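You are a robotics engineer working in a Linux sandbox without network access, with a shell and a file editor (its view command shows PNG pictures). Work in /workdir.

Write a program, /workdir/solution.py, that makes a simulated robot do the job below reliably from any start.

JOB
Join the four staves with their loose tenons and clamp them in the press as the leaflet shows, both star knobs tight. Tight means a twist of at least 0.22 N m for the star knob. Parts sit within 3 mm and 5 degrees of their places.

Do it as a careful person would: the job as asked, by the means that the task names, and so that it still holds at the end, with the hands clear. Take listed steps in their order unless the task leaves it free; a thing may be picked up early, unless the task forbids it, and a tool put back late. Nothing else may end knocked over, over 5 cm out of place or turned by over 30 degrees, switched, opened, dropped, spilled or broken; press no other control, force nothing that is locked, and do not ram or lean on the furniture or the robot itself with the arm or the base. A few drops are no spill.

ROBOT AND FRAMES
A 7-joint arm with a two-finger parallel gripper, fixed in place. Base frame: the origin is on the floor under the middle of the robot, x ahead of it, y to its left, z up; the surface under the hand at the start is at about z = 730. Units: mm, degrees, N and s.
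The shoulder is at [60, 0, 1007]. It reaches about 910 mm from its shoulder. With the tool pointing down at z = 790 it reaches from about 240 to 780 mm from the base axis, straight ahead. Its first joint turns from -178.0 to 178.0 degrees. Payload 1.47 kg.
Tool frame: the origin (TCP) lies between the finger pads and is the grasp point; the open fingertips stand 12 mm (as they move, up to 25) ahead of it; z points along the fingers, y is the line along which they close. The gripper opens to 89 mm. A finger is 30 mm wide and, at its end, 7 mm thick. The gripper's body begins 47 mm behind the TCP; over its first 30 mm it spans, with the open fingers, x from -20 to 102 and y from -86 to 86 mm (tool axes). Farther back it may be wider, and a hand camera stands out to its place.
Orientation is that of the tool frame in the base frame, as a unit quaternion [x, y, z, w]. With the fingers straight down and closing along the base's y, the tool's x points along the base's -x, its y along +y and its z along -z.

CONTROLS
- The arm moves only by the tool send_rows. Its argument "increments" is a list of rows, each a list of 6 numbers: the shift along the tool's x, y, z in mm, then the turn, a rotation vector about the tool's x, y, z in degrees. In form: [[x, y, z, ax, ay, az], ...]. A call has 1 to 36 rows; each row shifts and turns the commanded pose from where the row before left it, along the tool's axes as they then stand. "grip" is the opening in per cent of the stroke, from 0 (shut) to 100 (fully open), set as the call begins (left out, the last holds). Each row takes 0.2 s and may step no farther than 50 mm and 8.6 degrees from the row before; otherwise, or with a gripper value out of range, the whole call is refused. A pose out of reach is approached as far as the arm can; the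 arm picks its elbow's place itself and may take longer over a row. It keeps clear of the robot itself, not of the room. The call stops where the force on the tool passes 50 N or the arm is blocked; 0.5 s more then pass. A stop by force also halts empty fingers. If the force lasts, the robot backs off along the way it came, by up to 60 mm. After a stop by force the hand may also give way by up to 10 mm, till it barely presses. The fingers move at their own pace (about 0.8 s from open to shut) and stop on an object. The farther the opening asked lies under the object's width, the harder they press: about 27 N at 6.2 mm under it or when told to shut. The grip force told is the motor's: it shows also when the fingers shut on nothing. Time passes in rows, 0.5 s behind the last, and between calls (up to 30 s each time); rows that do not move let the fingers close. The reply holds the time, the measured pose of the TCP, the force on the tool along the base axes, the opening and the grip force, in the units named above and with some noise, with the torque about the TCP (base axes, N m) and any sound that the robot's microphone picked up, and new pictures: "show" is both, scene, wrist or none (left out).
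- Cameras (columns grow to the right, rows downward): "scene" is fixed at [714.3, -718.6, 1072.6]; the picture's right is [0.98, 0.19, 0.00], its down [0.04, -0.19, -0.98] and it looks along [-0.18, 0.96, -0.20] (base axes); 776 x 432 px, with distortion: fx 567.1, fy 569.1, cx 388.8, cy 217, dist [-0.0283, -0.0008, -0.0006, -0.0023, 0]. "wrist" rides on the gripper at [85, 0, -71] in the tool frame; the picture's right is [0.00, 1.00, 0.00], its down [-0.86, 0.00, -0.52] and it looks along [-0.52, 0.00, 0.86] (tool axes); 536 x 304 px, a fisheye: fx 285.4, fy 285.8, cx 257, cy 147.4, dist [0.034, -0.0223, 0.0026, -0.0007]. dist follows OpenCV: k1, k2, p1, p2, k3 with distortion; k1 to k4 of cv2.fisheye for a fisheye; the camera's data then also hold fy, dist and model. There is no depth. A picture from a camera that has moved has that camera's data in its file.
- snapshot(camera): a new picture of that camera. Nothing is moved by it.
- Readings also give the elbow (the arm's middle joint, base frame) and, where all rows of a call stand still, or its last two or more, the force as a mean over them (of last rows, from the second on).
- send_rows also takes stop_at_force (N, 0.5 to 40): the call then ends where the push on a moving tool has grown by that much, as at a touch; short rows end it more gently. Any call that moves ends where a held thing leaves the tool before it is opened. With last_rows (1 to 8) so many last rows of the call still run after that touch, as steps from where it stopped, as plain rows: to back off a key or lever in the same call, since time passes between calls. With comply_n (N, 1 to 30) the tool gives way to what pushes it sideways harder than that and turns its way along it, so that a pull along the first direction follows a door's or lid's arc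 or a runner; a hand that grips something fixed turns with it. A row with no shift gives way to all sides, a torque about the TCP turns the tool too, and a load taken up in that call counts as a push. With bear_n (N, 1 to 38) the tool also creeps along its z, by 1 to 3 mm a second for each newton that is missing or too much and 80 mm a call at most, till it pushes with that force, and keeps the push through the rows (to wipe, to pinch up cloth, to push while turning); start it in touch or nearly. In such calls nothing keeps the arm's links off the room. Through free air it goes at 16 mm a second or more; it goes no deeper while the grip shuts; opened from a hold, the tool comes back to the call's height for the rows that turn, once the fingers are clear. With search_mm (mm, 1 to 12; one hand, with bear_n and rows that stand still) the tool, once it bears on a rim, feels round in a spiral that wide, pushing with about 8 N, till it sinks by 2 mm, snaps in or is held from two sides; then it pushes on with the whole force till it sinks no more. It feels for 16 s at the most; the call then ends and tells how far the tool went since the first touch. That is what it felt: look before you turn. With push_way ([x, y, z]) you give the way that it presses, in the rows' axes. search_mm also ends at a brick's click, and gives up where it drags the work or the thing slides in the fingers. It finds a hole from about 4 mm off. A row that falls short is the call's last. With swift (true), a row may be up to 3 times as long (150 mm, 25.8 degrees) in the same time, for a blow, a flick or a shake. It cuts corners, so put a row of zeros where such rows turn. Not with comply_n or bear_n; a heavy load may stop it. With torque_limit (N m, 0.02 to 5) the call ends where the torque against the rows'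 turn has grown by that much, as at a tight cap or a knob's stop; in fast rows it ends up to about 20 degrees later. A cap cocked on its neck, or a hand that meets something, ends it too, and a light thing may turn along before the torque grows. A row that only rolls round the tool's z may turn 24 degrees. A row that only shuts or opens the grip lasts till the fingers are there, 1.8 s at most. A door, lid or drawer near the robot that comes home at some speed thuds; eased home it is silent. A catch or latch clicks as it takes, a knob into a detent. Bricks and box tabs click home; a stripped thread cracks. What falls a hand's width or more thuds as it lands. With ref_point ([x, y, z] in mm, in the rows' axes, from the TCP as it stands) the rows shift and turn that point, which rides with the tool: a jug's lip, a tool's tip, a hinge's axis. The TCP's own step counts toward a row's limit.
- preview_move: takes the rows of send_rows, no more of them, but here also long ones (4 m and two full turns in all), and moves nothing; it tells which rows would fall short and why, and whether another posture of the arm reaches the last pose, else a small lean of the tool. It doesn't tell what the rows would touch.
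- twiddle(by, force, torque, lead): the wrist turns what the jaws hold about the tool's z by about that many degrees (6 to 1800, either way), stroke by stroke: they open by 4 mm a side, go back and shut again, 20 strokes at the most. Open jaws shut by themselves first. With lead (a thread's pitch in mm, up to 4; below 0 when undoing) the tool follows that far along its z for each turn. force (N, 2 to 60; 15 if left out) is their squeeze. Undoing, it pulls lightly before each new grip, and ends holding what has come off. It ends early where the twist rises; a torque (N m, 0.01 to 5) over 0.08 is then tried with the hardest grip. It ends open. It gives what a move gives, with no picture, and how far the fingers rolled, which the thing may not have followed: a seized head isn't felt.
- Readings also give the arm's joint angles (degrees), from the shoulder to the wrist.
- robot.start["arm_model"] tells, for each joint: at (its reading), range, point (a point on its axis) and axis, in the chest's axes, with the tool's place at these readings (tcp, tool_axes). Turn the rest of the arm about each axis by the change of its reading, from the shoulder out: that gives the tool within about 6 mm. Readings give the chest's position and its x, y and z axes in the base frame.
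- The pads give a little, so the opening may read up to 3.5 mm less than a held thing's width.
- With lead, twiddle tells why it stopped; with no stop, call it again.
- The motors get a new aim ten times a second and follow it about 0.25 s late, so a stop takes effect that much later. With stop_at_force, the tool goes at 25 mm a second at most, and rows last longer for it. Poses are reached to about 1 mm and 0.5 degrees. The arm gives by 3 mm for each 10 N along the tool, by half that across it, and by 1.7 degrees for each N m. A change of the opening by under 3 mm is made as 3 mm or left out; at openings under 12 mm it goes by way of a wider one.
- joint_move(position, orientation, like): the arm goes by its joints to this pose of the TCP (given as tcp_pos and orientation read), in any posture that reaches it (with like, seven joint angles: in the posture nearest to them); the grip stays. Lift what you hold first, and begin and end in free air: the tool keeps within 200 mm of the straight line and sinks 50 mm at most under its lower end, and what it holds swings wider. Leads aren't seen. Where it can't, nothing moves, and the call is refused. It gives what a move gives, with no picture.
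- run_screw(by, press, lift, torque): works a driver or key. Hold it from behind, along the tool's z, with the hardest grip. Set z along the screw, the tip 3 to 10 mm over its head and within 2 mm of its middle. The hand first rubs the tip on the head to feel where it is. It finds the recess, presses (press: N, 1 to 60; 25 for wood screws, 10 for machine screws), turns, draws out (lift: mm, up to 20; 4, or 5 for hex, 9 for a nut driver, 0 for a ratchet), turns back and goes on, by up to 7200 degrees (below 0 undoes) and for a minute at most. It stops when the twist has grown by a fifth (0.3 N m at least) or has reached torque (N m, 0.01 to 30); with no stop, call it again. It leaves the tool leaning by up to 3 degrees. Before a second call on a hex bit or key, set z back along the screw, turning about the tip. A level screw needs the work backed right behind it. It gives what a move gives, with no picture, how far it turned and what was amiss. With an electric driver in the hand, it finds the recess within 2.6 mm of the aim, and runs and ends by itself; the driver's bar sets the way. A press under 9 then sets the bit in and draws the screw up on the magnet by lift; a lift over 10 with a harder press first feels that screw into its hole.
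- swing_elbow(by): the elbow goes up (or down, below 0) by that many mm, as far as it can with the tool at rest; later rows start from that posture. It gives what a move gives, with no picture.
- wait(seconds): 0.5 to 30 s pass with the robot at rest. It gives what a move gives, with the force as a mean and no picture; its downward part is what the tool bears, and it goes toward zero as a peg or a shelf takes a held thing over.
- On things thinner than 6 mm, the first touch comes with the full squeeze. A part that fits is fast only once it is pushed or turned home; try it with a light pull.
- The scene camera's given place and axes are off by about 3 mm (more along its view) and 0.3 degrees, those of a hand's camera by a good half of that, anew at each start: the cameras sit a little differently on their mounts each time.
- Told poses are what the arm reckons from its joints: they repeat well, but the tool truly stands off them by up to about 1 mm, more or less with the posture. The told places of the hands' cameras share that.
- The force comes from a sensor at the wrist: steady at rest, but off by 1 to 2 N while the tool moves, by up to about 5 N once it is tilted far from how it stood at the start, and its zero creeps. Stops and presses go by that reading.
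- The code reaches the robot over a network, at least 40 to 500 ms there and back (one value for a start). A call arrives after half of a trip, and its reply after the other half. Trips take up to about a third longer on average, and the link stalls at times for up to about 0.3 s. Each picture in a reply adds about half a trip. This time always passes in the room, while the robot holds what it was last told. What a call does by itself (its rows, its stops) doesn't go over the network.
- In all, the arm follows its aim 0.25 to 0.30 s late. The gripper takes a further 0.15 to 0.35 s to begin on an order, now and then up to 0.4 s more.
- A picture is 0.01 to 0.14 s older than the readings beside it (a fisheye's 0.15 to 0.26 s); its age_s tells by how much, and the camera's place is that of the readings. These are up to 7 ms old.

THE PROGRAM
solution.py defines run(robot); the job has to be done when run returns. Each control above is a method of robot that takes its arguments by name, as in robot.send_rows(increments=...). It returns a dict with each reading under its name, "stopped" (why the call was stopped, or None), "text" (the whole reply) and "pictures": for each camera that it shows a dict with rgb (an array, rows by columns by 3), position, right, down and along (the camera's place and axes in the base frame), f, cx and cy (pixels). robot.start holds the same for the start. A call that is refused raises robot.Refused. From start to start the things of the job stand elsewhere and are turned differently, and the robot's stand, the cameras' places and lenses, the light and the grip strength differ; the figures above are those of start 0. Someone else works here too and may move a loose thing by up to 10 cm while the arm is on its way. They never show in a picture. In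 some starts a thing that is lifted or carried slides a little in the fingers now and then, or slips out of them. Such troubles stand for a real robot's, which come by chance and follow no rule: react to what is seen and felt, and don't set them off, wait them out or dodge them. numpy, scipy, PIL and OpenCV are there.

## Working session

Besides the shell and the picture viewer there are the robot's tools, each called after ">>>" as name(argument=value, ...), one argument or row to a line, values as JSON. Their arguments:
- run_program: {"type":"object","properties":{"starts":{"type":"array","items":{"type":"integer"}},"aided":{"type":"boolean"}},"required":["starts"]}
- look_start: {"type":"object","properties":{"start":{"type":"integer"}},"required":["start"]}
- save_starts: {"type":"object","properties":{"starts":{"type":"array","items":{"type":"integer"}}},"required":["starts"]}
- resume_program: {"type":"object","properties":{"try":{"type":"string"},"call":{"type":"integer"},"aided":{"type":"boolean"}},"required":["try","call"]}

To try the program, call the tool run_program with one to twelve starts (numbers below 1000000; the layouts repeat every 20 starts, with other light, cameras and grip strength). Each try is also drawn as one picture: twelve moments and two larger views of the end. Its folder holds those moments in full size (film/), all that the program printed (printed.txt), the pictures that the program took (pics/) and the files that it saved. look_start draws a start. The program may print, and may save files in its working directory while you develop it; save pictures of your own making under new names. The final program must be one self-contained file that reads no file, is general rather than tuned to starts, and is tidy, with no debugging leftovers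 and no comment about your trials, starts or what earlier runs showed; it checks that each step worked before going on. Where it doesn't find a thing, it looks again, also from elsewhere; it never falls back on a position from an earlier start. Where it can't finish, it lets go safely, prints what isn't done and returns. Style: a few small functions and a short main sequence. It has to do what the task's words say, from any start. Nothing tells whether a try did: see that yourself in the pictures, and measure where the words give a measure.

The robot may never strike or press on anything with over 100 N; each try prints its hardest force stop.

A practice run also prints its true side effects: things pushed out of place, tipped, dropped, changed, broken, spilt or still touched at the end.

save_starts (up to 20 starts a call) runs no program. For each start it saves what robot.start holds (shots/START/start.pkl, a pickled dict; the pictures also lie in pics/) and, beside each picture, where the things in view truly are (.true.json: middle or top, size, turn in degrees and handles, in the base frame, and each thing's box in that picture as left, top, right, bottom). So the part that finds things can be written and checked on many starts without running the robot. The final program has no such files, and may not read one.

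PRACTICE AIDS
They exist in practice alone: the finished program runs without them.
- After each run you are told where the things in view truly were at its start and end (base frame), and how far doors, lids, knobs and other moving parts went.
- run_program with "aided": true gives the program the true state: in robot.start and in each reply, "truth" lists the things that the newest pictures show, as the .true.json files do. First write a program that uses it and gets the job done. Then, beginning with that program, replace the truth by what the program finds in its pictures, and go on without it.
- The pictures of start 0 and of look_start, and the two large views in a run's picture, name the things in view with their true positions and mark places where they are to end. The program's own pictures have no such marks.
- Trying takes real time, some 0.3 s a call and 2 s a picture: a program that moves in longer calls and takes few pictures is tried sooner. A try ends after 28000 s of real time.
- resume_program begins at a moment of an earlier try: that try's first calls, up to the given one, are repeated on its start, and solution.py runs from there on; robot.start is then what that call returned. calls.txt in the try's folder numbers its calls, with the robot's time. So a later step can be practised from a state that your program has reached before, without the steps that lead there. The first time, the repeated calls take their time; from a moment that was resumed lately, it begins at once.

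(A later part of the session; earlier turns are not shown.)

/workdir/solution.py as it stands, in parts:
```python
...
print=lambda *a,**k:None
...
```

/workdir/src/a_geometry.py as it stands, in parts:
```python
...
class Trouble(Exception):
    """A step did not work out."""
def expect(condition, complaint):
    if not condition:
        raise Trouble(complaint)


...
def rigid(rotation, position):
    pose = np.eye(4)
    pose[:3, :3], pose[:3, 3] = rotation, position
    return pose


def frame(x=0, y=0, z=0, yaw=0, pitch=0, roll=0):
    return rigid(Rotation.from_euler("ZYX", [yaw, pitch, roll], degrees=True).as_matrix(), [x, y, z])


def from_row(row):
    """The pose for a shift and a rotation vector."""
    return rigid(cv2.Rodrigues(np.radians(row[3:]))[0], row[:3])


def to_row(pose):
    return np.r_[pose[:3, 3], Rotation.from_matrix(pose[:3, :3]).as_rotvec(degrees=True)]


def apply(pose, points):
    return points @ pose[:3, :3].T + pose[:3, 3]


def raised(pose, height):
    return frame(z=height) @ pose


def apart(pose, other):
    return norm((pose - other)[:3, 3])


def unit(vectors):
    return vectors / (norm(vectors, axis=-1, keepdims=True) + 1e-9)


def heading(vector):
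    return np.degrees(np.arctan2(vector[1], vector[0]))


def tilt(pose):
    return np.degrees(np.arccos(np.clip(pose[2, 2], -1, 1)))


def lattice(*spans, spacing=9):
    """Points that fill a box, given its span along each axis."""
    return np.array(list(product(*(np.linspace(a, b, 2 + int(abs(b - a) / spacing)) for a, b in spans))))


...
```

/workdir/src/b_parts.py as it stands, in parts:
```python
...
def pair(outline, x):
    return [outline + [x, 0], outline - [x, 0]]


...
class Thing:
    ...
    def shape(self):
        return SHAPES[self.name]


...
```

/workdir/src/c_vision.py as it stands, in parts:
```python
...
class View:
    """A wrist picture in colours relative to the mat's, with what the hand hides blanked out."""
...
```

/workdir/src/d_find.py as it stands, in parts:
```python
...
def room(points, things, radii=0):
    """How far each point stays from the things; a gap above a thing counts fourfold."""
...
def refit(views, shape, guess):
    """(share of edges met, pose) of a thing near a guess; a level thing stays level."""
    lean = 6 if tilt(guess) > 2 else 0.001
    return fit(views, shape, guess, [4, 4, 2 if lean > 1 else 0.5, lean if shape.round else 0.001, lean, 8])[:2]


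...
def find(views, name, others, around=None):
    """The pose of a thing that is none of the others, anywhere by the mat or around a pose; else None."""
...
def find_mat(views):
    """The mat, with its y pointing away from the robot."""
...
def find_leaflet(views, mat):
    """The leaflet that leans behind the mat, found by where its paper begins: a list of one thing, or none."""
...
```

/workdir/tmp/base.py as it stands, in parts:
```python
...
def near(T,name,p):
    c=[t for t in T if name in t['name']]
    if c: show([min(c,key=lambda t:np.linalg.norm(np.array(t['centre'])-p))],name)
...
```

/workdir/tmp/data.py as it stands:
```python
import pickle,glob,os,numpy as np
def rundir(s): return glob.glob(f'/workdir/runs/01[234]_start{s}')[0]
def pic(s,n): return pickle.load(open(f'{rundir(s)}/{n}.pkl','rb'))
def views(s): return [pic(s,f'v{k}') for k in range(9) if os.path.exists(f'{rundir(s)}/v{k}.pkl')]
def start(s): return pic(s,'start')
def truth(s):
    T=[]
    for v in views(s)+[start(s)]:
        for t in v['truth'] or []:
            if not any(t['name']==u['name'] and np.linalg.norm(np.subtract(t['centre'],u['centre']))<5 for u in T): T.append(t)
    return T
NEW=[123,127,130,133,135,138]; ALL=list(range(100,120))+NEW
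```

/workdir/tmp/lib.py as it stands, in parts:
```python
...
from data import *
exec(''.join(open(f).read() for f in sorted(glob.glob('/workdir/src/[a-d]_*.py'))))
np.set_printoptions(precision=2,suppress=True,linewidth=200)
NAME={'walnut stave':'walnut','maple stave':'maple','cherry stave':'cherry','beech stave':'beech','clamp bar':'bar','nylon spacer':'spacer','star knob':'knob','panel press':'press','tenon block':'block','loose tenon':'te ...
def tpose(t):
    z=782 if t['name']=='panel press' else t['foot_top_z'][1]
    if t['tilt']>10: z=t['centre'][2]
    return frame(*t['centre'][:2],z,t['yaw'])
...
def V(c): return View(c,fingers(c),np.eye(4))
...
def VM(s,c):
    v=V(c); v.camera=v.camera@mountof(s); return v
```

```bash
cd /workdir; cat > src/e_arm.py <<'E'


# ---------------------------------------------------------------- the arm and its hand

SHOULDER = np.array([60, 0, 0])
STROKE = 89
STILL = [0.0] * 6


def fingertip(opening):
    return 25 - 13 * (opening / STROKE) ** 3


def hand_points(opening):
    """Points that fill the fingers, their links, the gripper's body and the camera, in the tool's frame."""
    gap, tip = opening / 2, fingertip(opening)
    half = [((-15, 15), (gap, gap + 7), (tip - 13, tip)), ((-15, 15), (gap, gap + 14), (-12, tip - 13)),
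            ((-15, 15), (gap, gap + 20), (-22, -12)), ((-15, 15), (gap, gap + 32), (-32, -20)),
            ((-15, 15), (0, 52 + 0.39 * opening), (-75, -32)), ((-35, 35), (0, 50), (-150, -45)),
            ((-56, -35), (0, 18), (-120, -82)), ((72, 108), (0, 18), (-100, -62))]
    points = np.concatenate([lattice(*spans) for spans in half])
    return np.r_[points, points * [1, -1, 1]]


class Arm:
    """The robot, with its latest readings, the pose it was last told, and the part in its hand."""

    def __init__(self, robot):
        self.robot, self.model = robot, {key: np.array(value) for key, value in robot.start["arm_model"].items()}
        self.chest = rigid(np.transpose(robot.start["chest axes"]), robot.start["chest position"])
        self.mount, self.part, self.hold = np.eye(4), None, None
        self.read(robot.start)
        self.aim = self.pose

    def read(self, reply):
        self.pose = rigid(Rotation.from_quat(reply["orientation"]).as_matrix(), reply["tcp_pos"])
        self.opening, self.stopped, self.moment = reply["opening"], reply["stopped"], np.array(reply["moment"])
        self.angles = np.array(reply["joint angles"])
        if self.stopped:
            self.aim = self.pose
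        if self.part:
            self.part.pose = self.pose @ inv(self.hold)
            if "left the tool" in (self.stopped or "") or self.opening < 0.6 * self.part.shape.width:
                name, self.part = self.part.name, None
                raise Trouble(f"the {name} slipped out of the fingers")

    def chain(self, angles):
        """The tool's pose at these joint angles, and a point and the direction of each joint's axis."""
        pose, points, axes = self.chest, [], []
        for point, axis, turn in zip(self.model["point"], self.model["axis"], angles - self.model["at"]):
            points.append(apply(pose, point))
            axes.append(pose[:3, :3] @ axis)
            spin = cv2.Rodrigues(axis * np.radians(turn))[0]
            pose = pose @ rigid(spin, point - spin @ point)
        return pose @ rigid(self.model["tool_axes"].T, self.model["tcp"]), np.array(points), np.array(axes)

    def solve(self, goal):
        """Joint angles for a pose, with the elbow up and well short of stretched; None if there are none."""
        azimuth = heading(goal[:3, 3] - SHOULDER)
        angles = np.array([azimuth, 10, 0, 100, 0, 60, (azimuth - heading(goal[:, 1]) + 270) % 360 - 180])
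        free, (low, high) = [0, 1, 3, 4, 5, 6], self.model["range"].T
        for _ in range(25):
            pose, points, axes = self.chain(angles)
            error = np.r_[(goal - pose)[:3, 3], 200 * cv2.Rodrigues(goal[:3, :3] @ pose[:3, :3].T)[0].ravel()]
            if norm(error) < 0.5:
                angles[6] = (angles[6] + 180) % 360 - 180
                return angles if angles[3] < 140 and np.all((low + 5 < angles) & (angles < high - 5)) else None
            slopes = np.c_[np.cross(axes, pose[:3, 3] - points), 200 * axes][free]
            step = np.degrees(np.linalg.solve(slopes @ slopes.T + 25 * np.eye(6), slopes @ error))
            angles[free] += step * min(1, 20 / np.abs(step).max())
        return None

    def send(self, rows, **options):
        self.read(self.robot.send_rows(increments=np.array(rows).tolist(), **options))

    def glide(self, *poses, step=50, turn=8, **options):
        """Go through the poses in straight lines, in one call."""
        rows = []
        for pose in poses:
            change = to_row(inv(self.aim) @ pose)
            count = int(max(norm(change[:3]) / step, norm(change[3:]) / turn)) + 1
            way = [from_row(change * index / count) for index in range(count + 1)]
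            rows += [to_row(inv(here) @ there) for here, there in zip(way, way[1:])]
            self.aim = pose
        self.send(rows + [STILL], **options)

    def go(self, *poses, **options):
        """Glide through free air and make sure of the last pose."""
        self.glide(*poses, **options)
        if not self.stopped and apart(self.pose, poses[-1]) > 1.5:
            self.aim = self.pose
            self.glide(poses[-1], **options)
        expect(not self.stopped and apart(self.pose, poses[-1]) < 4, "the hand was held up on its way")

    def swing(self, goal):
        """Go by the joints, high over the table."""
        angles = self.solve(goal)
        expect(angles is not None, "a place is out of reach")
        turn = Rotation.from_matrix(goal[:3, :3]).as_quat()
        self.aim = goal
        self.read(self.robot.joint_move(position=goal[:3, 3].tolist(), orientation=turn.tolist(), like=angles.tolist()))
        expect(apart(self.pose, goal) < 10, "the arm was held up on its way")

    def grip(self, opening):
        self.send([STILL], grip=min(100, 100 * opening / STROKE))

    def look(self):
        self.read(self.robot.wait(seconds=0.5))
        finger = lattice((-17, 17), (self.opening / 2 - 1, self.opening / 2 + 22), (-45, fingertip(self.opening) + 2))
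        hidden = [apply(self.pose, finger * [1, side, 1]) for side in (1, -1)]
        if self.part:
            hidden.append(apply(self.part.pose, self.part.shape.points() * 1.1))
        return View(self.robot.snapshot(camera="wrist")["pictures"]["wrist"], hidden, self.mount)
E
cat > src/f_plan.py <<'E'


# ---------------------------------------------------------------- planning grasps

TRAVEL_HEIGHT = 1025
STRAIGHT_LIFT = 60


class Grasp(NamedTuple):
    """The tool's pose in the frame of a part that is first turned by `twist`, which leaves it looking the same."""
    cost: float
    twist: float
    hold: np.ndarray
    opening: float


def grasps(shape):
    """The ways to take a part between the fingers, the plainest first."""
    twists = range(0, 360, 30) if shape.round else (0, 180)
    leans = (0, 10, -10, 20, -20, 30, 45, 60, 75) if shape.round else (0, 8, -8, 16, -16, 24, 32)
    shifts = (0, 20, 40) if shape.length > 100 else (0,)
    rolls = (0, -8, 8) if shape.length > 100 else (0,)
    found = []
    for twist, lean, shift, roll, spare in product(twists, leans, shifts, rolls, (22, 11)):
        side = -1 if lean < 0 else 1
        corner = frame(side * max(-2, 15 - abs(lean) / 3) + shift, 0, -shape.bite, roll=roll) @ frame(pitch=180 + lean)
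        on_lobes = shape is SHAPES["knob"] and twist % 60 != 0
        cost = abs(lean) / 4 + shift / 8 + abs(roll) + 4 * (spare < 20) + 30 * on_lobes
        found.append(Grasp(cost, twist, corner @ frame(15 * side, 0, -fingertip(shape.width)), shape.width + spare))
    return sorted(found, key=lambda grasp: grasp.cost)


def squared(hold):
    """A hold once the closing jaws have centred the part and turned its sides flat against them."""
    return frame(hold[0, 3], 0, hold[2, 3], pitch=np.degrees(np.arctan2(hold[0, 2], hold[2, 2])))


def drawn_in(arm, pose):
    """The pose, moved toward the robot as far as it takes to reach it."""
    inward = unit((SHOULDER - pose[:3, 3])[:2])
    poses = (frame(*inward * shift) @ pose for shift in range(0, 300, 20))
    return next((near for near in poses if arm.solve(near) is not None), pose)


def way_up(arm, tool, load=np.zeros((0, 3))):
    """Poses that lead from the tool's up to where hand and load clear everything on the table."""
    rise = TRAVEL_HEIGHT - apply(tool, np.r_[hand_points(0), load])[:, 2].min()
    heights = np.linspace(STRAIGHT_LIFT, max(rise, STRAIGHT_LIFT), 4)
    return [raised(tool, STRAIGHT_LIFT)] + [drawn_in(arm, raised(tool, height)) for height in heights[1:]]


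def crowding(arm, tool, points, things):
    """How close things come to the arm and to points that ride on the tool; infinite if there is no room."""
    angles = arm.solve(tool)
    if angles is None:
        return np.inf
    joints = arm.chain(angles)[1]
    limbs = np.r_[np.linspace(joints[3], joints[5], 8), np.linspace(joints[6], apply(tool, np.array([0, 0, -247])), 4)]
    points = apply(tool, points)
    from_robot = norm((points - SHOULDER)[:, :2], axis=1).min() - 80
    gap = min(room(points, things).min(), room(limbs, things, 60).min(), from_robot)
    return np.inf if gap < 2 else max(0, 30 / gap - 3) + max(0, angles[3] - 125) / 4


def awkwardness(arm, tool, opening, part, hold, things):
    """The cost of taking or leaving a part with the tool at a pose, the way up from there included."""
    cost = crowding(arm, tool, hand_points(opening), things)
    if cost < np.inf:
        load = apply(inv(hold), part.shape.points())
        first, *rest = way_up(arm, tool, load)
        loaded = np.r_[hand_points(opening), load[:0 if part.shape.round or part.name == "bar" else None]]
        cost += max(crowding(arm, first, hand_points(opening), things), *(crowding(arm, pose, loaded, things) for pose in rest))
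    return cost


def release_opening(shape):
    return shape.width + 14


def easiest_goal(arm, part, hold, goals, things):
    """(cost, pose) of the goal at which a held part is left most easily; the first that is plain wins."""
    best = np.inf, None
    for goal in goals:
        cost = awkwardness(arm, goal @ hold, release_opening(part.shape), part, hold, things)
        best = min(best, (cost, goal), key=lambda entry: entry[0])
        if cost < 0.5:
            break
    return best


def easiest_grasp(arm, part, choices, goals, things):
    """The grasp with which a part is best taken and brought to one of the goals, or None."""
    lowest, best = np.inf, None
    for grasp in choices:
        if grasp.cost < lowest:
            tool = part.pose @ frame(yaw=grasp.twist) @ grasp.hold
            cost = grasp.cost + awkwardness(arm, tool, grasp.opening, part, grasp.hold, things)
            if cost < lowest:
                cost += easiest_goal(arm, part, squared(grasp.hold), goals, things)[0]
            if cost < lowest:
                lowest, best = cost, grasp
    return best
E
cat tmp/t6.out; python - <<'E'
import json,glob
f=glob.glob('/workdir/shots/3/pics/*true.json'); print(f)
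T=json.load(open(f[0])); print(type(T)); 
T=T if isinstance(T,list) else T
print(json.dumps(T)[:1500])
E
```

```text
['/workdir/shots/3/pics/000_wrist.true.json', '/workdir/shots/3/pics/000_scene.true.json']
<class 'dict'>
{"time_s": 0.0, "things": [{"name": "walnut stave", "centre": [456.0, 529.0, 761.0], "size": [228.0, 18.0, 42.0], "yaw": 90.0, "tilt": 0, "foot_top_z": [740.0, 782.0], "box": [524, 78, 583, 108]}, {"name": "loose tenon", "centre": [516.0, -55.0, 760.0], "size": [20.0, 6.0, 30.0], "yaw": -90.0, "tilt": 0, "foot_top_z": [745.0, 775.0], "box": [214, 107, 232, 117]}, {"name": "loose tenon", "centre": [516.0, -105.0, 760.0], "size": [20.0, 6.0, 30.0], "yaw": -90.0, "tilt": 0, "foot_top_z": [745.0, 775.0], "box": [172, 107, 192, 117]}, {"name": "maple stave", "centre": [480.0, 387.0, 757.0], "size": [228.0, 18.0, 34.0], "yaw": 1.0, "tilt": 0, "foot_top_z": [740.0, 774.0], "box": [466, 8, 551, 166]}, {"name": "loose tenon", "centre": [516.0, -155.0, 760.0], "size": [20.0, 6.0, 30.0], "yaw": -90.0, "tilt": 0, "foot_top_z": [745.0, 775.0], "box": [135, 108, 154, 118]}, {"name": "loose tenon", "centre": [564.0, -55.0, 760.0], "size": [20.0, 6.0, 30.0], "yaw": -90.0, "tilt": 0, "foot_top_z": [745.0, 775.0], "box": [216, 141, 233, 153]}, {"name": "cherry stave", "centre": [560.0, 531.0, 758.0], "size": [228.0, 18.0, 36.0], "yaw": 101.0, "tilt": 0, "foot_top_z": [740.0, 776.0], "box": [502, 122, 574, 164]}, {"name": "loose tenon", "centre": [564.0, -105.0, 760.0], "size": [20.0, 6.0, 30.0], "yaw": -90.0, "tilt": 0, "foot_top_z": [745.0, 775.0], "box": [178, 141, 195, 152]}, {"name": "loose tenon", "centre": [564.0, -155.0, 760.0], "size": [20.0, 6.0, 30.0], "yaw": -90.0, "tilt": 0, "foot_
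```

```bash
cd /workdir; sed -i 's/heading(goal\[:, 1\]) + 270)/heading(goal[:, 1]) + 90)/' src/e_arm.py
cat > src/g_look.py <<'E'


# ---------------------------------------------------------------- looking around

LOOSE = ["block", "walnut", "maple", "cherry", "bar", "beech", "spacer", "spacer", "knob", "knob"]
HOVER = 90
SEEN = 0.33


def named(things, name):
    return next(thing for thing in things if thing.name == name)


def besides(things, thing):
    return [other for other in things if other is not thing and other.base is not thing]


def place_at(things, thing, pose):
    """Note where a thing is now; what sits in or on it has gone along."""
    if not thing.shape.round and pose[:3, 0] @ thing.pose[:3, 0] < 0:
        pose = pose @ frame(yaw=180)
    for rider in things:
        if rider.base is thing:
            rider.pose = pose @ inv(thing.pose) @ rider.pose
    thing.pose = pose


def look_down(arm, azimuth, radius):
    arm.swing(frame(*SHOULDER[:2], 1050, azimuth) @ frame(np.clip(radius, 330, 610), yaw=-90, pitch=210))
    return arm.look()


def sweep(arm, radius):
    """Views along an arc over the table, to both sides as far as the mat goes."""
    views, start = [], heading(arm.pose[:3, 3] - SHOULDER)
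    step = -20 if start > 0 else 20
    for azimuths in (np.arange(start, 8 * step, step), np.arange(start - step, -8 * step, -step)):
        for azimuth in azimuths:
            views.append(look_down(arm, azimuth, radius))
            if not views[-1].shows_mat and any(view.shows_mat for view in views):
                break
    return views


def look_twice(arm, pose):
    """Two views of a place from above, a hand's length apart."""
    offset = pose[:2, 3] - SHOULDER[:2]
    return [look_down(arm, heading(offset) + np.degrees(side / max(330, norm(offset))), norm(offset)) for side in (40, -100)]


def locate(arm, things, thing):
    """Look at a thing where it was; if it has gone, look around there, then over the whole table."""
    others = besides(things, thing)
    views = look_twice(arm, thing.pose)
    met, pose = refit(views, thing.shape, thing.pose)
    if met < 0.55 or thing.shape.round:
        pose = find(views, thing.name, others, thing.pose)
    for radius in (500, 380, 610):
        if pose is not None and apart(pose, thing.pose) > 25:
            place_at(things, thing, pose)
            pose = find(look_twice(arm, pose), thing.name, others, pose)
        if pose is not None:
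            return place_at(things, thing, pose)
        views += sweep(arm, radius)
        pose = find(views, thing.name, others)
    raise Trouble(f"the {thing.name} is nowhere to be seen")


def calibrate(arm, press):
    """Find how the camera sits on its mount from views of the press from both ends, far and near."""
    views = []
    for end in (press.pose, press.pose @ frame(yaw=180)):
        high, level, low = end @ frame(30, 0, 268, pitch=210), end @ frame(0, 0, 268, pitch=180), end @ frame(0, 0, 100, pitch=180)
        if arm.solve(low) is not None:
            for pose in (high, level):
                arm.swing(drawn_in(arm, pose))
                views.append(arm.look())
            expect(refit(views[-2:], press.shape, press.pose)[0] > SEEN, "the press is not where it was seen")
            arm.go(low)
            views.append(arm.look())
            arm.go(drawn_in(arm, level))
    met, pose, mount = fit(views, press.shape, press.pose, [5, 5, 2, 0.01, 0.01, 2, 2, 2, 2, 0.2, 0.2, 0.2], (8, 6, 4, 3, 2, 2, 2))
    expect(met > 0.45, "the views of the press do not agree")
    press.pose, arm.mount = pose, mount


def survey(arm):
    """Find everything on the table."""
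    views, radii = sweep(arm, 500), [380, 610]
    things = [find_mat(views)]
    things += find_leaflet(views, things[0])
    for name in ["press"] + LOOSE:
        while (pose := find(views, name, things)) is None:
            expect(radii, f"the {name} is nowhere to be seen")
            views += sweep(arm, radii.pop())
        things.append(Thing(name, pose))
        if name == "press":
            calibrate(arm, things[-1])
            for view in views:
                view.camera = view.camera @ arm.mount
    block = named(things, "block")
    return things + [Thing("tenon", block.pose @ socket, block) for socket in SOCKETS]


def watch_press(arm, things):
    """Look at the press from beside it, past whatever is in the hand."""
    press, poses = named(things, "press"), []
    for end in (press.pose, press.pose @ frame(yaw=180)):
        aside = -90 * np.sign(end[:2, 1] @ end[:2, 3])
        poses.append(way_up(arm, end @ frame(-70, aside, pitch=180), arm.load())[-1])
    arm.swing(min(poses, key=lambda pose: (arm.solve(pose) is None, -pose[:3, 0] @ arm.pose[:3, 0])))
    met, pose = refit([arm.look()], press.shape, press.pose)
    expect(met > SEEN, "the press is not where it was seen")
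    place_at(things, press, pose)
E
cat > src/h_work.py <<'E'


# ---------------------------------------------------------------- handling the parts

THREAD_PITCH = 1.25
CLOSING_TORQUE = 0.35


def descend(arm, tool, **options):
    """Come down from the travelling height to hover over a pose of the tool."""
    way = way_up(arm, tool, arm.load())
    hover = way[0] if arm.part else drawn_in(arm, raised(tool, HOVER))
    arm.swing(way[-1])
    arm.go(*(pose for pose in way[-2::-1] if pose[2, 3] > hover[2, 3]), hover, **options)


def ascend(arm):
    if arm.pose[2, 3] < TRAVEL_HEIGHT + 15:
        arm.go(*way_up(arm, arm.pose, arm.load()))


def close_on(arm, part, grasp):
    """Check the part's place from close by, and shut the fingers on it. Returns the hold."""
    twist = frame(yaw=grasp.twist)
    descend(arm, part.pose @ twist @ grasp.hold, grip=100 * grasp.opening / STROKE)
    met, pose = refit([arm.look()], part.shape, part.pose)
    expect(met > SEEN and apart(pose, part.pose) < 8, f"the {part.name} is not where it was seen")
    part.pose = pose @ twist
    arm.go(raised(part.pose @ grasp.hold, 40))
    arm.go(part.pose @ grasp.hold, step=5, stop_at_force=8)
    arm.grip(0)
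    expect(-3 < arm.opening - part.shape.width < 3, f"the fingers did not close on the {part.name} properly")
    return squared(inv(part.pose) @ arm.pose)


def take(arm, part, grasp):
    arm.hold = close_on(arm, part, grasp)
    arm.part, part.base = part, None
    arm.glide(raised(arm.pose, 20), step=7)
    ascend(arm)


def lower(arm, goal, lead):
    """Bring the held part down to its goal. If it lands on a rim, feel for the way in."""
    tool = goal @ arm.hold
    descend(arm, tool)
    arm.glide(raised(tool, -4), step=4, stop_at_force=8)
    if lead and (arm.pose - tool)[2, 3] > 2:
        down = arm.pose[2, :3] * -1
        arm.send([STILL] * 3, bear_n=12, search_mm=4, push_way=down.tolist())
        arm.aim = raised(arm.pose, -4)
    expect((arm.pose - tool)[2, 3] < (lead / 2 or 12), f"the {arm.part.name} did not go in")


def let_go(arm):
    """Open the fingers and rise until the part shows below them."""
    part, arm.part = arm.part, None
    arm.grip(release_opening(part.shape))
    arm.go(raised(arm.pose, STRAIGHT_LIFT), drawn_in(arm, raised(arm.pose, HOVER)))


def goal_of(things, step):
    return named(things, step.on).pose @ frame(step.x, 0, step.z)


def twisted(pose, shape):
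    """A pose and those in which the shape looks the same or may just as well lie."""
    return [pose @ frame(yaw=yaw) for yaw in (range(0, 360, 30) if shape.round else (0, 180))]


def resting_poses(things, part):
    """Poses on the freest spot of the mat in easy reach; a ring may be left leaning, to drop flat."""
    mat, shape = things[0], part.shape
    points = apply(mat.pose, lattice((-380, 380), (-120, 120), (5, 5), spacing=20))
    ease = np.minimum(room(points, besides(things, part)[1:]), 110) - np.abs(norm((points - SHOULDER)[:, :2], axis=1) - 470) / 8
    spot = rigid(mat.pose[:3, :3], points[ease.argmax()] - [0, 0, 5])
    leans = {"spacer": (0, 30), "knob": (0, 10)}.get(part.name, (0,))
    poses = [spot @ frame(yaw=yaw, pitch=-lean) for lean in leans for yaw in range(0, 360, 30)]
    return [raised(pose, spot[2, 3] - apply(pose, shape.points())[:, 2].min()) for pose in poses]


def set_aside(arm, things):
    part = arm.part
    goal = easiest_goal(arm, part, arm.hold, resting_poses(things, part), besides(things, part))[1]
    expect(goal is not None, f"there is no place to put the {part.name} down")
    lower(arm, goal, 0)
    let_go(arm)
    ascend(arm)


def fetch(arm, things, part, step):
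    """Take a part so that it can be fitted; where it lies awkwardly, first move it to a better place."""
    for _ in range(3):
        locate(arm, things, part.base or part)
        others, choices = besides(things, part), grasps(part.shape)
        steepest = {"knob": 1, "spacer": 21}.get(part.name, 90)
        direct = [grasp for grasp in choices if grasp.cost < 30 and tilt(grasp.hold) > 180 - steepest]
        grasp = easiest_grasp(arm, part, direct, twisted(goal_of(things, step), part.shape), others)
        if grasp and tilt(part.pose) < 15:
            return take(arm, part, grasp)
        grasp = easiest_grasp(arm, part, choices, resting_poses(things, part), others)
        expect(grasp, f"the hand cannot get at the {part.name}")
        take(arm, part, grasp)
        set_aside(arm, things)
    raise Trouble(f"the {part.name} does not come to lie handily")


def install(arm, things, part, step):
    """Fit the held part, let go of it and see that it sits in its place."""
    watch_press(arm, things)
    goal = easiest_goal(arm, part, arm.hold, twisted(goal_of(things, step), part.shape), besides(things, part))[1]
    expect(goal is not None, f"the hand cannot bring the {part.name} to its place")
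    lower(arm, goal, step.lead)
    let_go(arm)
    met, pose = refit([arm.look()], part.shape, goal)
    ascend(arm)
    expect(met > SEEN and apart(pose, goal) < 4, f"the {part.name} does not sit in its place")
    part.pose, part.base, part.fitted = goal, named(things, "press"), True


def assemble(arm, things, step):
    loose = [thing for thing in things if thing.name == step.part and not thing.fitted]
    part = min(loose, key=lambda thing: apart(thing.pose, goal_of(things, step)))
    for attempt in range(6):
        try:
            if not arm.part:
                fetch(arm, things, part, step)
            return install(arm, things, part, step)
        except Trouble as trouble:
            print(f"{trouble}; trying again")
            if not arm.part:
                arm.grip(release_opening(part.shape) + 8)
            ascend(arm)
    raise Trouble(f"the {step.part} could not be fitted")


def roll(arm, angle, sink, **options):
    arm.glide(arm.aim @ frame(z=sink) @ frame(yaw=angle / 2), arm.aim @ frame(z=sink * 1.5) @ frame(yaw=angle), turn=20, **options)


def tighten(arm, things, knob):
    """Turn a knob down its rod, stroke by stroke, until it resists with the closing torque."""
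    watch_press(arm, things)
    upright = [grasp for grasp in grasps(knob.shape) if grasp.cost == 0]
    angles = [arm.solve(knob.pose @ frame(yaw=grasp.twist) @ grasp.hold) for grasp in upright]
    close_on(arm, knob, min(zip(angles, upright), key=lambda pair: 999 if pair[0] is None else pair[0][6])[1])
    for _ in range(14):
        stroke = 60 * int((170 - arm.angles[6]) / 60)
        rows = [[0, 0, THREAD_PITCH / 18, 0, 0, 20]] * (stroke // 20)
        arm.send([[0, 0, 1, 0, 0, 0]] + rows + [STILL], torque_limit=CLOSING_TORQUE)
        tight = arm.stopped
        arm.grip(knob.shape.length + 14)
        if tight:
            break
        arm.send([[0, 0, -1, 0, 0, 0]] + [[0, 0, 0, 0, 0, -20]] * (stroke // 20) + [STILL])
        arm.grip(0)
    arm.aim = arm.pose
    knob.pose = rigid(arm.pose[:3, :3] @ frame(pitch=180)[:3, :3], knob.pose[:3, 3] * [1, 1, 0] + [0, 0, 975])
    ascend(arm)
    expect(tight, "a knob does not get tight")


def run(robot):
    arm = Arm(robot)
    things = survey(arm)
    for step in JOB:
        assemble(arm, things, step)
    first, second = (thing for thing in things if thing.name == "knob")
    for knob in (first, second, first):
        tighten(arm, things, knob)
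E
python - <<'E'
p='/workdir/src/e_arm.py'; s=open(p).read()
s=s.replace('''    def chain(self''','''    def load(self):
        """Points that fill the held part, in the tool's frame."""
        return apply(inv(self.hold), self.part.shape.points()) if self.part else np.zeros((0, 3))

    def chain(self''')
s=s.replace("hidden.append(apply(self.part.pose, self.part.shape.points() * 1.1))","hidden.append(apply(self.pose, self.load() * [1, 1.2, 1]))")
open(p,'w').write(s)
p='/workdir/src/f_plan.py'; s=open(p).read()
s=s.replace("def way_up(arm, tool, load=np.zeros((0, 3))):","def way_up(arm, tool, load):")
open(p,'w').write(s)
E
cat tmp/t6.out
```

```text
(no output)
```

```bash
cd /workdir; python - <<'E'
p='/workdir/src/f_plan.py'; s=open(p).read()
s=s.replace("    hold: np.ndarray\n    opening: float","    hold: np.ndarray\n    width: float\n    opening: float")
s=s.replace('''        on_lobes = shape is SHAPES["knob"] and twist % 60 != 0
        cost = abs(lean) / 4 + shift / 8 + abs(roll) + 4 * (spare < 20) + 30 * on_lobes
        found.append(Grasp(cost, twist, corner @ frame(15 * side, 0, -fingertip(shape.width)), shape.width + spare))''','''        width = np.ptp(shape.outline @ frame(yaw=twist)[:2, 1])
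        cost = abs(lean) / 4 + shift / 8 + abs(roll) + 4 * (spare < 20) + 30 * (width > shape.width + 2)
        found.append(Grasp(cost, twist, corner @ frame(15 * side, 0, -fingertip(width)), width, width + spare))''')
open(p,'w').write(s)
p='/workdir/src/h_work.py'; s=open(p).read()
s=s.replace("expect(-3 < arm.opening - part.shape.width < 3,","expect(abs(arm.opening - grasp.width) < 3,")
a=s.index("def roll(arm"); b=s.index("def tighten")
s=s[:a]+s[b:]
open(p,'w').write(s)
E
sed -i "s#src/\[a-d\]_#src/[a-z]_#" tmp/lib.py
cat > tmp/p1.py <<'E'
from lib import *
import time,sys
from multiprocessing import Pool
class R: pass
def world(s):
    T=truth(s); pr=tpose([t for t in T if t['name']=='panel press'][0])
    if pr[:2,1]@pr[:2,3]<0: pr=pr@frame(yaw=180)
    mat=Thing('mat',pr@frame(0,-50,-42)); things=[mat]
    things+=find_leaflet([V(c) for c in views(s)],mat); things.append(Thing('press',pr))
    for t in T:
        n=NAME.get(t['name'])
        if n in LOOSE:
            p=tpose(t)
            if t['tilt']>10:
                vs=[VM(s,c) for c in views(s)]; p=find(vs,n,[mat]+things[1:3],p)
            things.append(Thing(n,p))
    b=named(things,'block')
    return things+[Thing('tenon',b.pose@k,b) for k in SOCKETS]
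def one(s):
    cv2.setNumThreads(1)
    r=R(); r.start=pickle.load(open(f'/workdir/shots/{s%20}/start.pkl','rb')); arm=Arm(r); things=world(s); line=f'{s}'; t0=time.time()
    for step in JOB:
        loose=[t for t in things if t.name==step.part and not t.fitted]
        if not loose: line+=f' {step.part}:missing'; continue
        part=min(loose,key=lambda t:apart(t.pose,goal_of(things,step)))
        others,choices=besides(things,part),grasps(part.shape)
        steepest={"knob":1,"spacer":21}.get(part.name,90)
        direct=[g for g in choices if g.cost<30 and tilt(g.hold)>180-steepest]
        goals=twisted(goal_of(things,step),part.shape)
        g=easiest_grasp(arm,part,direct,goals,others) if tilt(part.pose)<15 else None; tag=''
        if not g: goals=resting_poses(things,part); g=easiest_grasp(arm,part,choices,goals,others); tag=f'PARK(t{tilt(part.pose):.0f})'
        if not g: line+=f' {step.part}:NONE{tag}'
        else:
            a=awkwardness(arm,part.pose@frame(yaw=g.twist)@g.hold,g.opening,part,g.hold,others); b=easiest_goal(arm,part,squared(g.hold),goals,others)[0]
            if g.cost+a+b>3.5 or tag: line+=f' {step.part[:3]}{tag}:l{180-tilt(g.hold):.0f},c{g.cost:.0f}+{a:.0f}+{b:.0f}'
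        part.pose,part.base,part.fitted=goal_of(things,step),named(things,'press'),True
    return line+f' {time.time()-t0:.0f}s'
if __name__=='__main__':
  with Pool(2) as P:
    for l in P.imap(one,[int(a) for a in sys.argv[1:]] or range(100,120)): print(l,flush=True)
E
sleep 240; cat tmp/t6.out
```

```text
(no output)
```

```bash
cd /workdir; cat > tmp/dev.py <<'E'


# ================================================================ DEV ONLY
import pickle, time, traceback, builtins
np.set_printoptions(precision=1, suppress=True, linewidth=200)
_LOG = open("log.txt", "w")
_NAME = {'walnut stave':'walnut','maple stave':'maple','cherry stave':'cherry','beech stave':'beech','clamp bar':'bar','nylon spacer':'spacer','star knob':'knob','panel press':'press','tenon block':'block','loose tenon':'tenon'}
class _S: arm = None; things = None; n = 0; truth = None; call = 0; t = 0; depth = 0
def log(*a): builtins.print(*a, file=_LOG, flush=True)
def print(*a): log("PRINT", *a); builtins.print(f"[{_S.call}]", *a)
def _p(pose): return f"{pose[:3,3]} y{heading(pose[:,0]):.1f} t{tilt(pose):.1f}"
def _true(name, pose):
    c = apply(pose, np.array([0, 0, -SHAPES[name].height / 2]))
    ts = [t for t in _S.truth or [] if _NAME.get(t['name']) == name]
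    if not ts: return "T-"
    t = min(ts, key=lambda t: norm(c - t['centre']))
    return f"T{t['centre']} y{t['yaw']} t{t['tilt']} d(local){pose[:3,:3].T @ (t['centre'] - c)}"
class _Proxy:
    def __init__(s, robot): s._r = robot; s.start = robot.start; s.Refused = robot.Refused; pickle.dump(robot.start, open("start.pkl", "wb"))
    def __getattr__(s, name):
        def call(**k):
            _S.call += 1
            try: o = getattr(s._r, name)(**k)
            except Exception as e: log(_S.call, name, "EXC", e); raise
            if o.get("truth") is not None: _S.truth = o["truth"]
            if name == "snapshot":
                a = _S.arm; pic = dict(o["pictures"][k["camera"]]); pic.update(tool=a.pose, opening=a.opening, truth=o.get("truth"), mount=a.mount, hold=a.hold if a.part else None, held=a.part and a.part.name, tcp=a.pose[:3,3], R=a.pose[:3,:3])
                pickle.dump(pic, open(f"s{_S.call:04d}.pkl", "wb")); log(f"  {_S.call} snap", *([a.part.name, _true(a.part.name, a.part.pose)] if a.part else []))
            else:
                ex = [l for l in o['text'].split('\n') if l and l.split(':')[0] not in ('time','tcp_pos','orientation','ft_force','moment','opening','finger_force','joint angles','elbow','chest position','chest axes',"joints allow a turn about the tool's z of", "stopped")]
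                opts = {x: y for x, y in k.items() if x not in ('increments', 'position', 'orientation', 'like', 'seconds', 'push_way')}
                err = np.array(o['tcp_pos']) - _S.arm.aim[:3, 3] if _S.arm else ''
                if name != "wait" or ex: log(f"  {_S.call} {name[:4]}{len(k.get('increments', '')) or ''} {opts or ''} t{o['time']:.0f} {o['tcp_pos']} e{err} F{o['ft_force']} M{o['moment']} op{o['opening']} J3 {o['joint angles'][2]} J7 {o['joint angles'][6]}", o['stopped'] or '', *ex)
            return o
        return call
def _wrap(name, say):
    f = globals()[name]
    def g(*a, **k):
        t0 = time.process_time()
        r = f(*a, **k); s = say(r, *a, **k)
        if s: log(f"{name}: {s} ({time.process_time()-t0:.1f}s)")
        return r
    globals()[name] = g
def _enter(name, say):
    f = globals()[name]
    def g(*a, **k):
        log(f"> {name} {say(*a, **k)} @call {_S.call}"); return f(*a, **k)
    globals()[name] = g
_shape_name = lambda shape: next(n for n, s in SHAPES.items() if s is shape)
_find0 = find
def find(*a, **k):
    _S.depth += 1
    try: return _find0(*a, **k)
    finally: _S.depth -= 1
_wrap("find", lambda r, views, name, *a: f"{name} " + ("None" if r is None else _p(r) + " " + _true(name, r)))
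_wrap("refit", lambda r, views, shape, guess: not _S.depth and f"{_shape_name(shape)} met {r[0]:.2f} {_p(r[1])} moved {to_row(inv(guess) @ r[1])[[0,1,2,5]]} {_true(_shape_name(shape), r[1])}")
_wrap("easiest_grasp", lambda r, arm, part, *a: "None" if r is None else f"cost {r.cost:.1f} twist {r.twist} lean {180-tilt(r.hold):.0f} at {r.hold[:3,3]} open {r.opening:.0f}")
_wrap("calibrate", lambda r, arm, press: f"{to_row(arm.mount).round(2).tolist()} {_p(press.pose)} {_true('press', press.pose)}")
_enter("locate", lambda arm, things, thing: thing.name)
_enter("lower", lambda arm, goal, *a: f"{arm.part.name} tool goal {(goal @ arm.hold)[:3,3]}")
_enter("tighten", lambda *a: "")
_assemble0 = assemble
def assemble(arm, things, step, *a):
    log(f"==== {step} @call {_S.call}")
    pickle.dump((arm.mount, [(t.name, t.pose, things.index(t.base) if t.base else None, t.fitted) for t in things]), open(f"state{_S.call:04d}.pkl", "wb"))
    return _assemble0(arm, things, step, *a)
_init0 = Arm.__init__
def _init(s, robot): _init0(s, robot); _S.arm = s
Arm.__init__ = _init
_run0 = run
def run(robot):
    try: _run0(_Proxy(robot)); log("END")
    except Exception as e: log(traceback.format_exc()); builtins.print("CRASH", _S.call, repr(e))
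E
cat > tmp/build.py <<'E'
import sys,glob
s=''.join(open(f).read() for f in sorted(glob.glob('/workdir/src/[a-z]_*.py')))
for f in sys.argv[1:]: s+=open(f'/workdir/tmp/{f}.py').read()
open('/workdir/solution.py','w').write(s); compile(s,'s','exec'); print(s.count('\n'),'lines')
E
python tmp/build.py dev; sleep 120; cat tmp/t6.out
```

```text
966 lines
100 35s
101 40s
102 spa .72/11! spa .73/4 TILT39/0 32s
103 bee .66/5! spa .46/318! TILT89/0 spa .47/417! DUP TILT90/0 kno .64/2 TILT44/44 32s
104 kno .69/12! 39s
105 34s
106 32s
107 pre .56/11! spa .65/2 TILT32/0 spa .51/267! TILT90/0 kno .61/4 TILT47/45 36s
108 38s
109 kno .68/12! 42s
110 spa .78/4 TILT36/38 40s
111 33s
112 44s
113 kno .55/1 TILT47/45 41s
114 bee NONE 48s
115 kno .48/10! TILT0/39 42s
116 38s
117 41s
118 spa .43/503! DUP TILT91/0 40s
119 37s
123 kno .64/2 TILT45/44 28s
127 kno .58/2 TILT48/45 33s
130 spa .80/3 TILT38/38 43s
133 kno .53/2 TILT47/45 36s
135 kno .45/3 TILT45/39 49s
138 spa .37/503! DUP TILT109/0 56s
```

```bash
cd /workdir/tmp; OMP_NUM_THREADS=1 timeout 560 python p1.py
```

```text
100 map:l16,c4+3+0 bar:l32,c8+4+0 spa:l20,c5+5+0 kno:l0,c0+5+0 knob:NONEPARK(t0) 11s
101 wal:l16,c4+0+7 ten:l0,c0+3+11 ten:l32,c8+0+6 map:l16,c4+4+6 ten:l0,c0+0+6 ten:l16,c4+0+6 che:l0,c0+0+6 ten:l0,c0+0+5 bee:l0,c0+0+4 bar:NONEPARK(t0) spaPARK(t0):l45,c11+4+0 knoPARK(t0):l20,c5+4+0 32s
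102 map:l16,c4+4+0 bar:l32,c8+7+0 knoPARK(t0):l10,c2+0+0 11s
103 ten:l8,c2+2+0 map:l8,c7+0+0 bar:l32,c8+4+0 spacer:NONEPARK(t0) knob:NONEPARK(t44) knoPARK(t0):l30,c8+0+0 11s
104 ten:l16,c4+0+0 bar:l8,c2+7+0 knoPARK(t0):l20,c5+4+0 7s
105 wal:l16,c4+0+7 ten:l0,c0+3+11 ten:l32,c8+0+6 map:l16,c4+0+6 ten:l0,c0+0+6 ten:l16,c4+0+6 che:l0,c0+0+6 ten:l0,c0+0+5 bee:l8,c2+0+3 bar:NONEPARK(t0) spa:l10,c2+1+0 knoPARK(t0):l45,c11+1+0 kno:l0,c0+4+0 29s
106 ten:l8,c2+0+3 ten:l8,c2+0+2 map:l18,c12+5+1 bee:l16,c4+0+0 bar:NONEPARK(t0) spacer:NONEPARK(t0) spa:l20,c5+0+0 kno:l0,c0+6+0 12s
107 walPARK(t0):l32,c10+4+0 ten:l8,c2+5+4 ten:l8,c2+1+6 map:l0,c0+0+5 ten:l8,c2+3+2 ten:l0,c0+0+5 che:l0,c0+0+4 ten:l0,c0+0+4 bar:NONEPARK(t0) spa:l20,c5+3+0 knoPARK(t0):l45,c11+4+0 knoPARK(t0):l20,c5+5+0 20s
108 wal:l0,c4+3+0 map:l16,c4+2+0 bar:l32,c8+7+0 knoPARK(t0):l10,c2+0+0 7s
109 map:l8,c6+2+0 ten:l16,c4+0+0 bee:l32,c8+2+0 bar:l8,c2+7+0 knoPARK(t0):l30,c8+0+0 8s
110 wal:l8,c6+10+0 map:l16,c8+2+0 bee:l32,c8+2+0 bar:l32,c8+6+0 spacer:NONEPARK(t36) knob:NONEPARK(t0) 14s
111 wal:l0,c5+1+2 ten:l8,c2+0+3 ten:l8,c2+0+2 map:l16,c4+5+1 bar:l24,c6+0+0 spa:l20,c5+0+0 knoPARK(t0):l45,c41+0+0 13s
112 ten:l8,c2+0+2 mapPARK(t0):l33,c21+6+0 bee:l24,c6+1+0 bar:l32,c13+7+0 knoPARK(t0):l30,c8+2+0 11s
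113 bar:l32,c10+7+0 spa:l20,c5+0+0 knob:NONEPARK(t47) 7s
114 wal:l0,c0+1+3 ten:l8,c2+0+3 ten:l8,c2+0+2 map:l16,c4+2+1 bar:NONEPARK(t0) spacer:NONEPARK(t0) knoPARK(t0):l20,c5+0+0 12s
115 wal:l0,c9+4+0 che:l16,c4+0+0 bar:l8,c2+7+0 spa:l20,c9+12+0 knoPARK(t40):l75,c19+12+0 13s
116 map:l16,c10+5+0 bee:l24,c6+1+0 bar:l32,c13+7+0 spaPARK(t0):l45,c11+1+0 8s
117 bar:l32,c8+5+0 spa:l20,c5+2+0 kno:l0,c0+5+0 7s
118 map:l16,c4+2+0 bar:l33,c21+2+0 spacer:NONEPARK(t92) knoPARK(t0):l30,c8+7+0 13s
```

```bash
cd /workdir/tmp; cat > p2.py <<'E'
from lib import *
r=type('R',(),{})(); r.start=pickle.load(open('/workdir/shots/0/start.pkl','rb')); arm=Arm(r)
for s in range(100,120):
    T=truth(s); line=f'{s}'
    for t in T:
        n=NAME.get(t['name'])
        if n in LOOSE+['press']:
            o=np.array(t['centre'][:2])-[60,0]
            if norm(o)>650 or n=='press': line+=f" {n[:3]} r{norm(o):.0f}"+(f"/{abs((t['yaw']-heading(o)+90)%180-90):.0f}" if n not in('knob','spacer') else '')
    print(line)
for z in (760,820,960,1050):
  for lean in (0,15,30,45,60):
    out=[]
    for lim in (125,140,150):
        best=0
        for rr in range(500,950,10):
            p=frame(60+rr,0,z,yaw=180,pitch=180+lean); a=arm.solve(p)
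            if a is not None and a[3]<lim: best=rr
        out.append(best)
    print(z,lean,out,end=' | ')
  print()
E
OMP_NUM_THREADS=1 python p2.py
```

```text
100 che r664/69 kno r859 pre r526/77 blo r686/53
101 pre r397/84
102 spa r650 kno r742 pre r517/83 blo r657/56
103 wal r661/37 che r729/54 spa r729 pre r484/67
104 che r666/69 spa r661 kno r676 pre r567/83 blo r699/59
105 spa r679 pre r397/84
106 spa r734 pre r449/82
107 che r654/42 pre r419/70
108 spa r679 pre r517/83 blo r657/56
109 wal r689/80 kno r691 pre r567/83 blo r699/59
110 kno r794 pre r473/70 blo r661/47
111 kno r816 pre r449/82
112 spa r726 spa r709 pre r458/76
113 che r664/59 pre r514/86
114 pre r445/89
115 che r736/67 kno r809 pre r562/88 spa r731 blo r675/62
116 pre r513/88
117 pre r513/88
118 che r655/64 pre r517/83 spa r759 blo r657/56
119 spa r860 kno r716 pre r575/78
760 0 [720, 720, 720] | 760 15 [780, 780, 780] | 760 30 [830, 830, 830] | 760 45 [860, 860, 860] | 760 60 [870, 870, 870] | 
820 0 [720, 720, 720] | 820 15 [780, 780, 780] | 820 30 [830, 830, 830] | 820 45 [870, 870, 870] | 820 60 [880, 880, 880] | 
960 0 [690, 690, 690] | 960 15 [760, 760, 760] | 960 30 [820, 820, 820] | 960 45 [870, 870, 870] | 960 60 [900, 900, 900] | 
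1050 0 [650, 650, 650] | 1050 15 [730, 730, 730] | 1050 30 [800, 800, 800] | 1050 45 [850, 850, 850] | 1050 60 [890, 890, 890] | 
```

```bash
cd /workdir/tmp; cat > p3.py <<'E'
from p1 import *
r=type('R',(),{})(); r.start=pickle.load(open('/workdir/shots/0/start.pkl','rb')); arm=Arm(r)
for rr in (200,250,300,400,500,600,680,700,720,730): print(rr,arm.solve(frame(60+rr,0,760,yaw=180,pitch=180)), arm.solve(frame(60+rr,0,1050,yaw=180,pitch=180)))
th=world(101); 
for t in th[:13]: print(t.name,t.pose[:3,3],round(heading(t.pose[:,0])),round(norm(t.pose[:2,3]-[60,0])))
E
OMP_NUM_THREADS=1 python p3.py
```

```text
200 None None
250 None None
300 None [ -0.03 -35.35   0.   134.78   0.01  80.58  -0.03]
400 None [ -0.02 -15.41   0.   119.25   0.01  76.16  -0.02]
500 [ -0.01  24.95   0.   121.85   0.01  33.2   -0.02] [-0.01  3.98  0.   98.62  0.01 77.41 -0.02]
600 [-0.01 40.09  0.   95.54  0.01 44.37 -0.02] [-0.01 26.14  0.   68.48  0.01 85.39 -0.02]
680 [-0.01 56.46  0.   66.02  0.01 57.53 -0.01] None
700 [-0.01 62.38  0.   55.18  0.01 62.44 -0.01] None
720 [-0.01 71.81  0.   37.82  0.01 70.36 -0.01] None
730 None None
mat [405.  40. 740.] -90 347
leaflet [661.52 290.27 867.55] -90 668
press [455.  40. 782.] -90 397
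walnut [467. 426. 782.] -93 589
maple [224. 341. 764.] 90 378
cherry [545. 409. 776.] 97 634
beech [354. 442. 778.] 135 531
bar [291. 121. 762.] 90 261
spacer [ 304. -147.  750.] 39 285
spacer [662. -67. 740.] 155 606
knob [ 563. -371.  763.] -100 625
knob [ 318. -243.  763.] 26 354
block [ 490. -255.  757.] -90 500
```

```bash
cd /workdir; sed -i 's/return angles if angles\[3\] < 140 and/return angles if angles[3] > 36 and/' src/e_arm.py; sed -i 's/max(0, angles\[3\] - 125) \/ 4/max(0, 52 - angles[3]) \/ 4/' src/f_plan.py; cd tmp; sed -i 's/for rr in (200/for rr in (170,200/' p3.py; OMP_NUM_THREADS=1 python p3.py | head -6;  OMP_NUM_THREADS=1 timeout 560 python p1.py
```

```text
170 None [ -0.05 -63.54   0.   147.67   0.    95.87  -0.05]
200 None [ -0.04 -56.88   0.   145.51   0.    91.37  -0.04]
250 [ -0.03 -12.46   0.   173.29   0.    19.16  -0.04] [ -0.03 -45.98   0.   140.81   0.01  85.16  -0.04]
300 [ -0.03  -3.44   0.   163.62   0.    19.82  -0.03] [ -0.03 -35.35   0.   134.78   0.01  80.58  -0.03]
400 [ -0.02  11.25   0.   143.71   0.01  25.04  -0.02] [ -0.02 -15.41   0.   119.25   0.01  76.16  -0.02]
500 [ -0.01  24.95   0.   121.85   0.01  33.2   -0.02] [-0.01  3.98  0.   98.62  0.01 77.41 -0.02]
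100 ten:l16,c4+1+0 ten:l8,c2+2+0 ten:l16,c4+1+0 kno:l0,c0+5+0 knob:NONEPARK(t0) 10s
101 4s
102 ten:l8,c2+2+0 spa:l10,c2+3+0 knoPARK(t0):l10,c2+2+0 7s
103 map:l8,c7+0+0 che:l8,c2+3+0 spacer:NONEPARK(t0) spa:l10,c2+1+0 knoPARK(t44):l45,c11+1+0 knoPARK(t0):l10,c2+0+0 11s
104 ten:l8,c2+3+0 ten:l8,c2+3+0 ten:l8,c2+3+0 ten:l16,c4+5+0 7s
105 5s
106 spa:l20,c9+11+0 spa:l20,c5+2+0 6s
107 wal:l0,c4+1+0 5s
108 wal:l0,c4+3+0 ten:l8,c2+2+0 knoPARK(t0):l10,c2+0+0 7s
109 wal:l8,c4+1+0 ten:l8,c2+3+0 ten:l8,c2+3+0 map:l0,c4+2+0 ten:l8,c2+3+0 ten:l16,c4+5+0 10s
110 wal:l0,c4+9+0 ten:l0,c0+0+4 ten:l8,c2+3+0 map:l16,c8+2+0 spaPARK(t36):l20,c5+1+0 knob:NONEPARK(t0) 17s
111 wal:l0,c5+0+0 spa:l20,c5+0+0 knoPARK(t0):l60,c45+0+0 7s
112 spa:l10,c2+4+0 spa:l10,c2+2+0 8s
113 knoPARK(t47):l45,c11+4+0 5s
114 spacer:NONEPARK(t0) 5s
115 wal:l0,c9+4+0 ten:l8,c2+2+0 ten:l0,c0+4+0 che:l16,c4+4+0 ten:l8,c2+3+0 spa:l10,c2+2+0 spa:l20,c9+9+0 knoPARK(t40):l75,c19+14+0 13s
116 map:l0,c9+1+0 ten:l0,c0+4+0 4s
117 spa:l20,c5+3+0 6s
118 ten:l8,c2+2+0 bar:l0,c5+0+0 spacer:NONEPARK(t92) spa:l20,c5+2+0 8s
```

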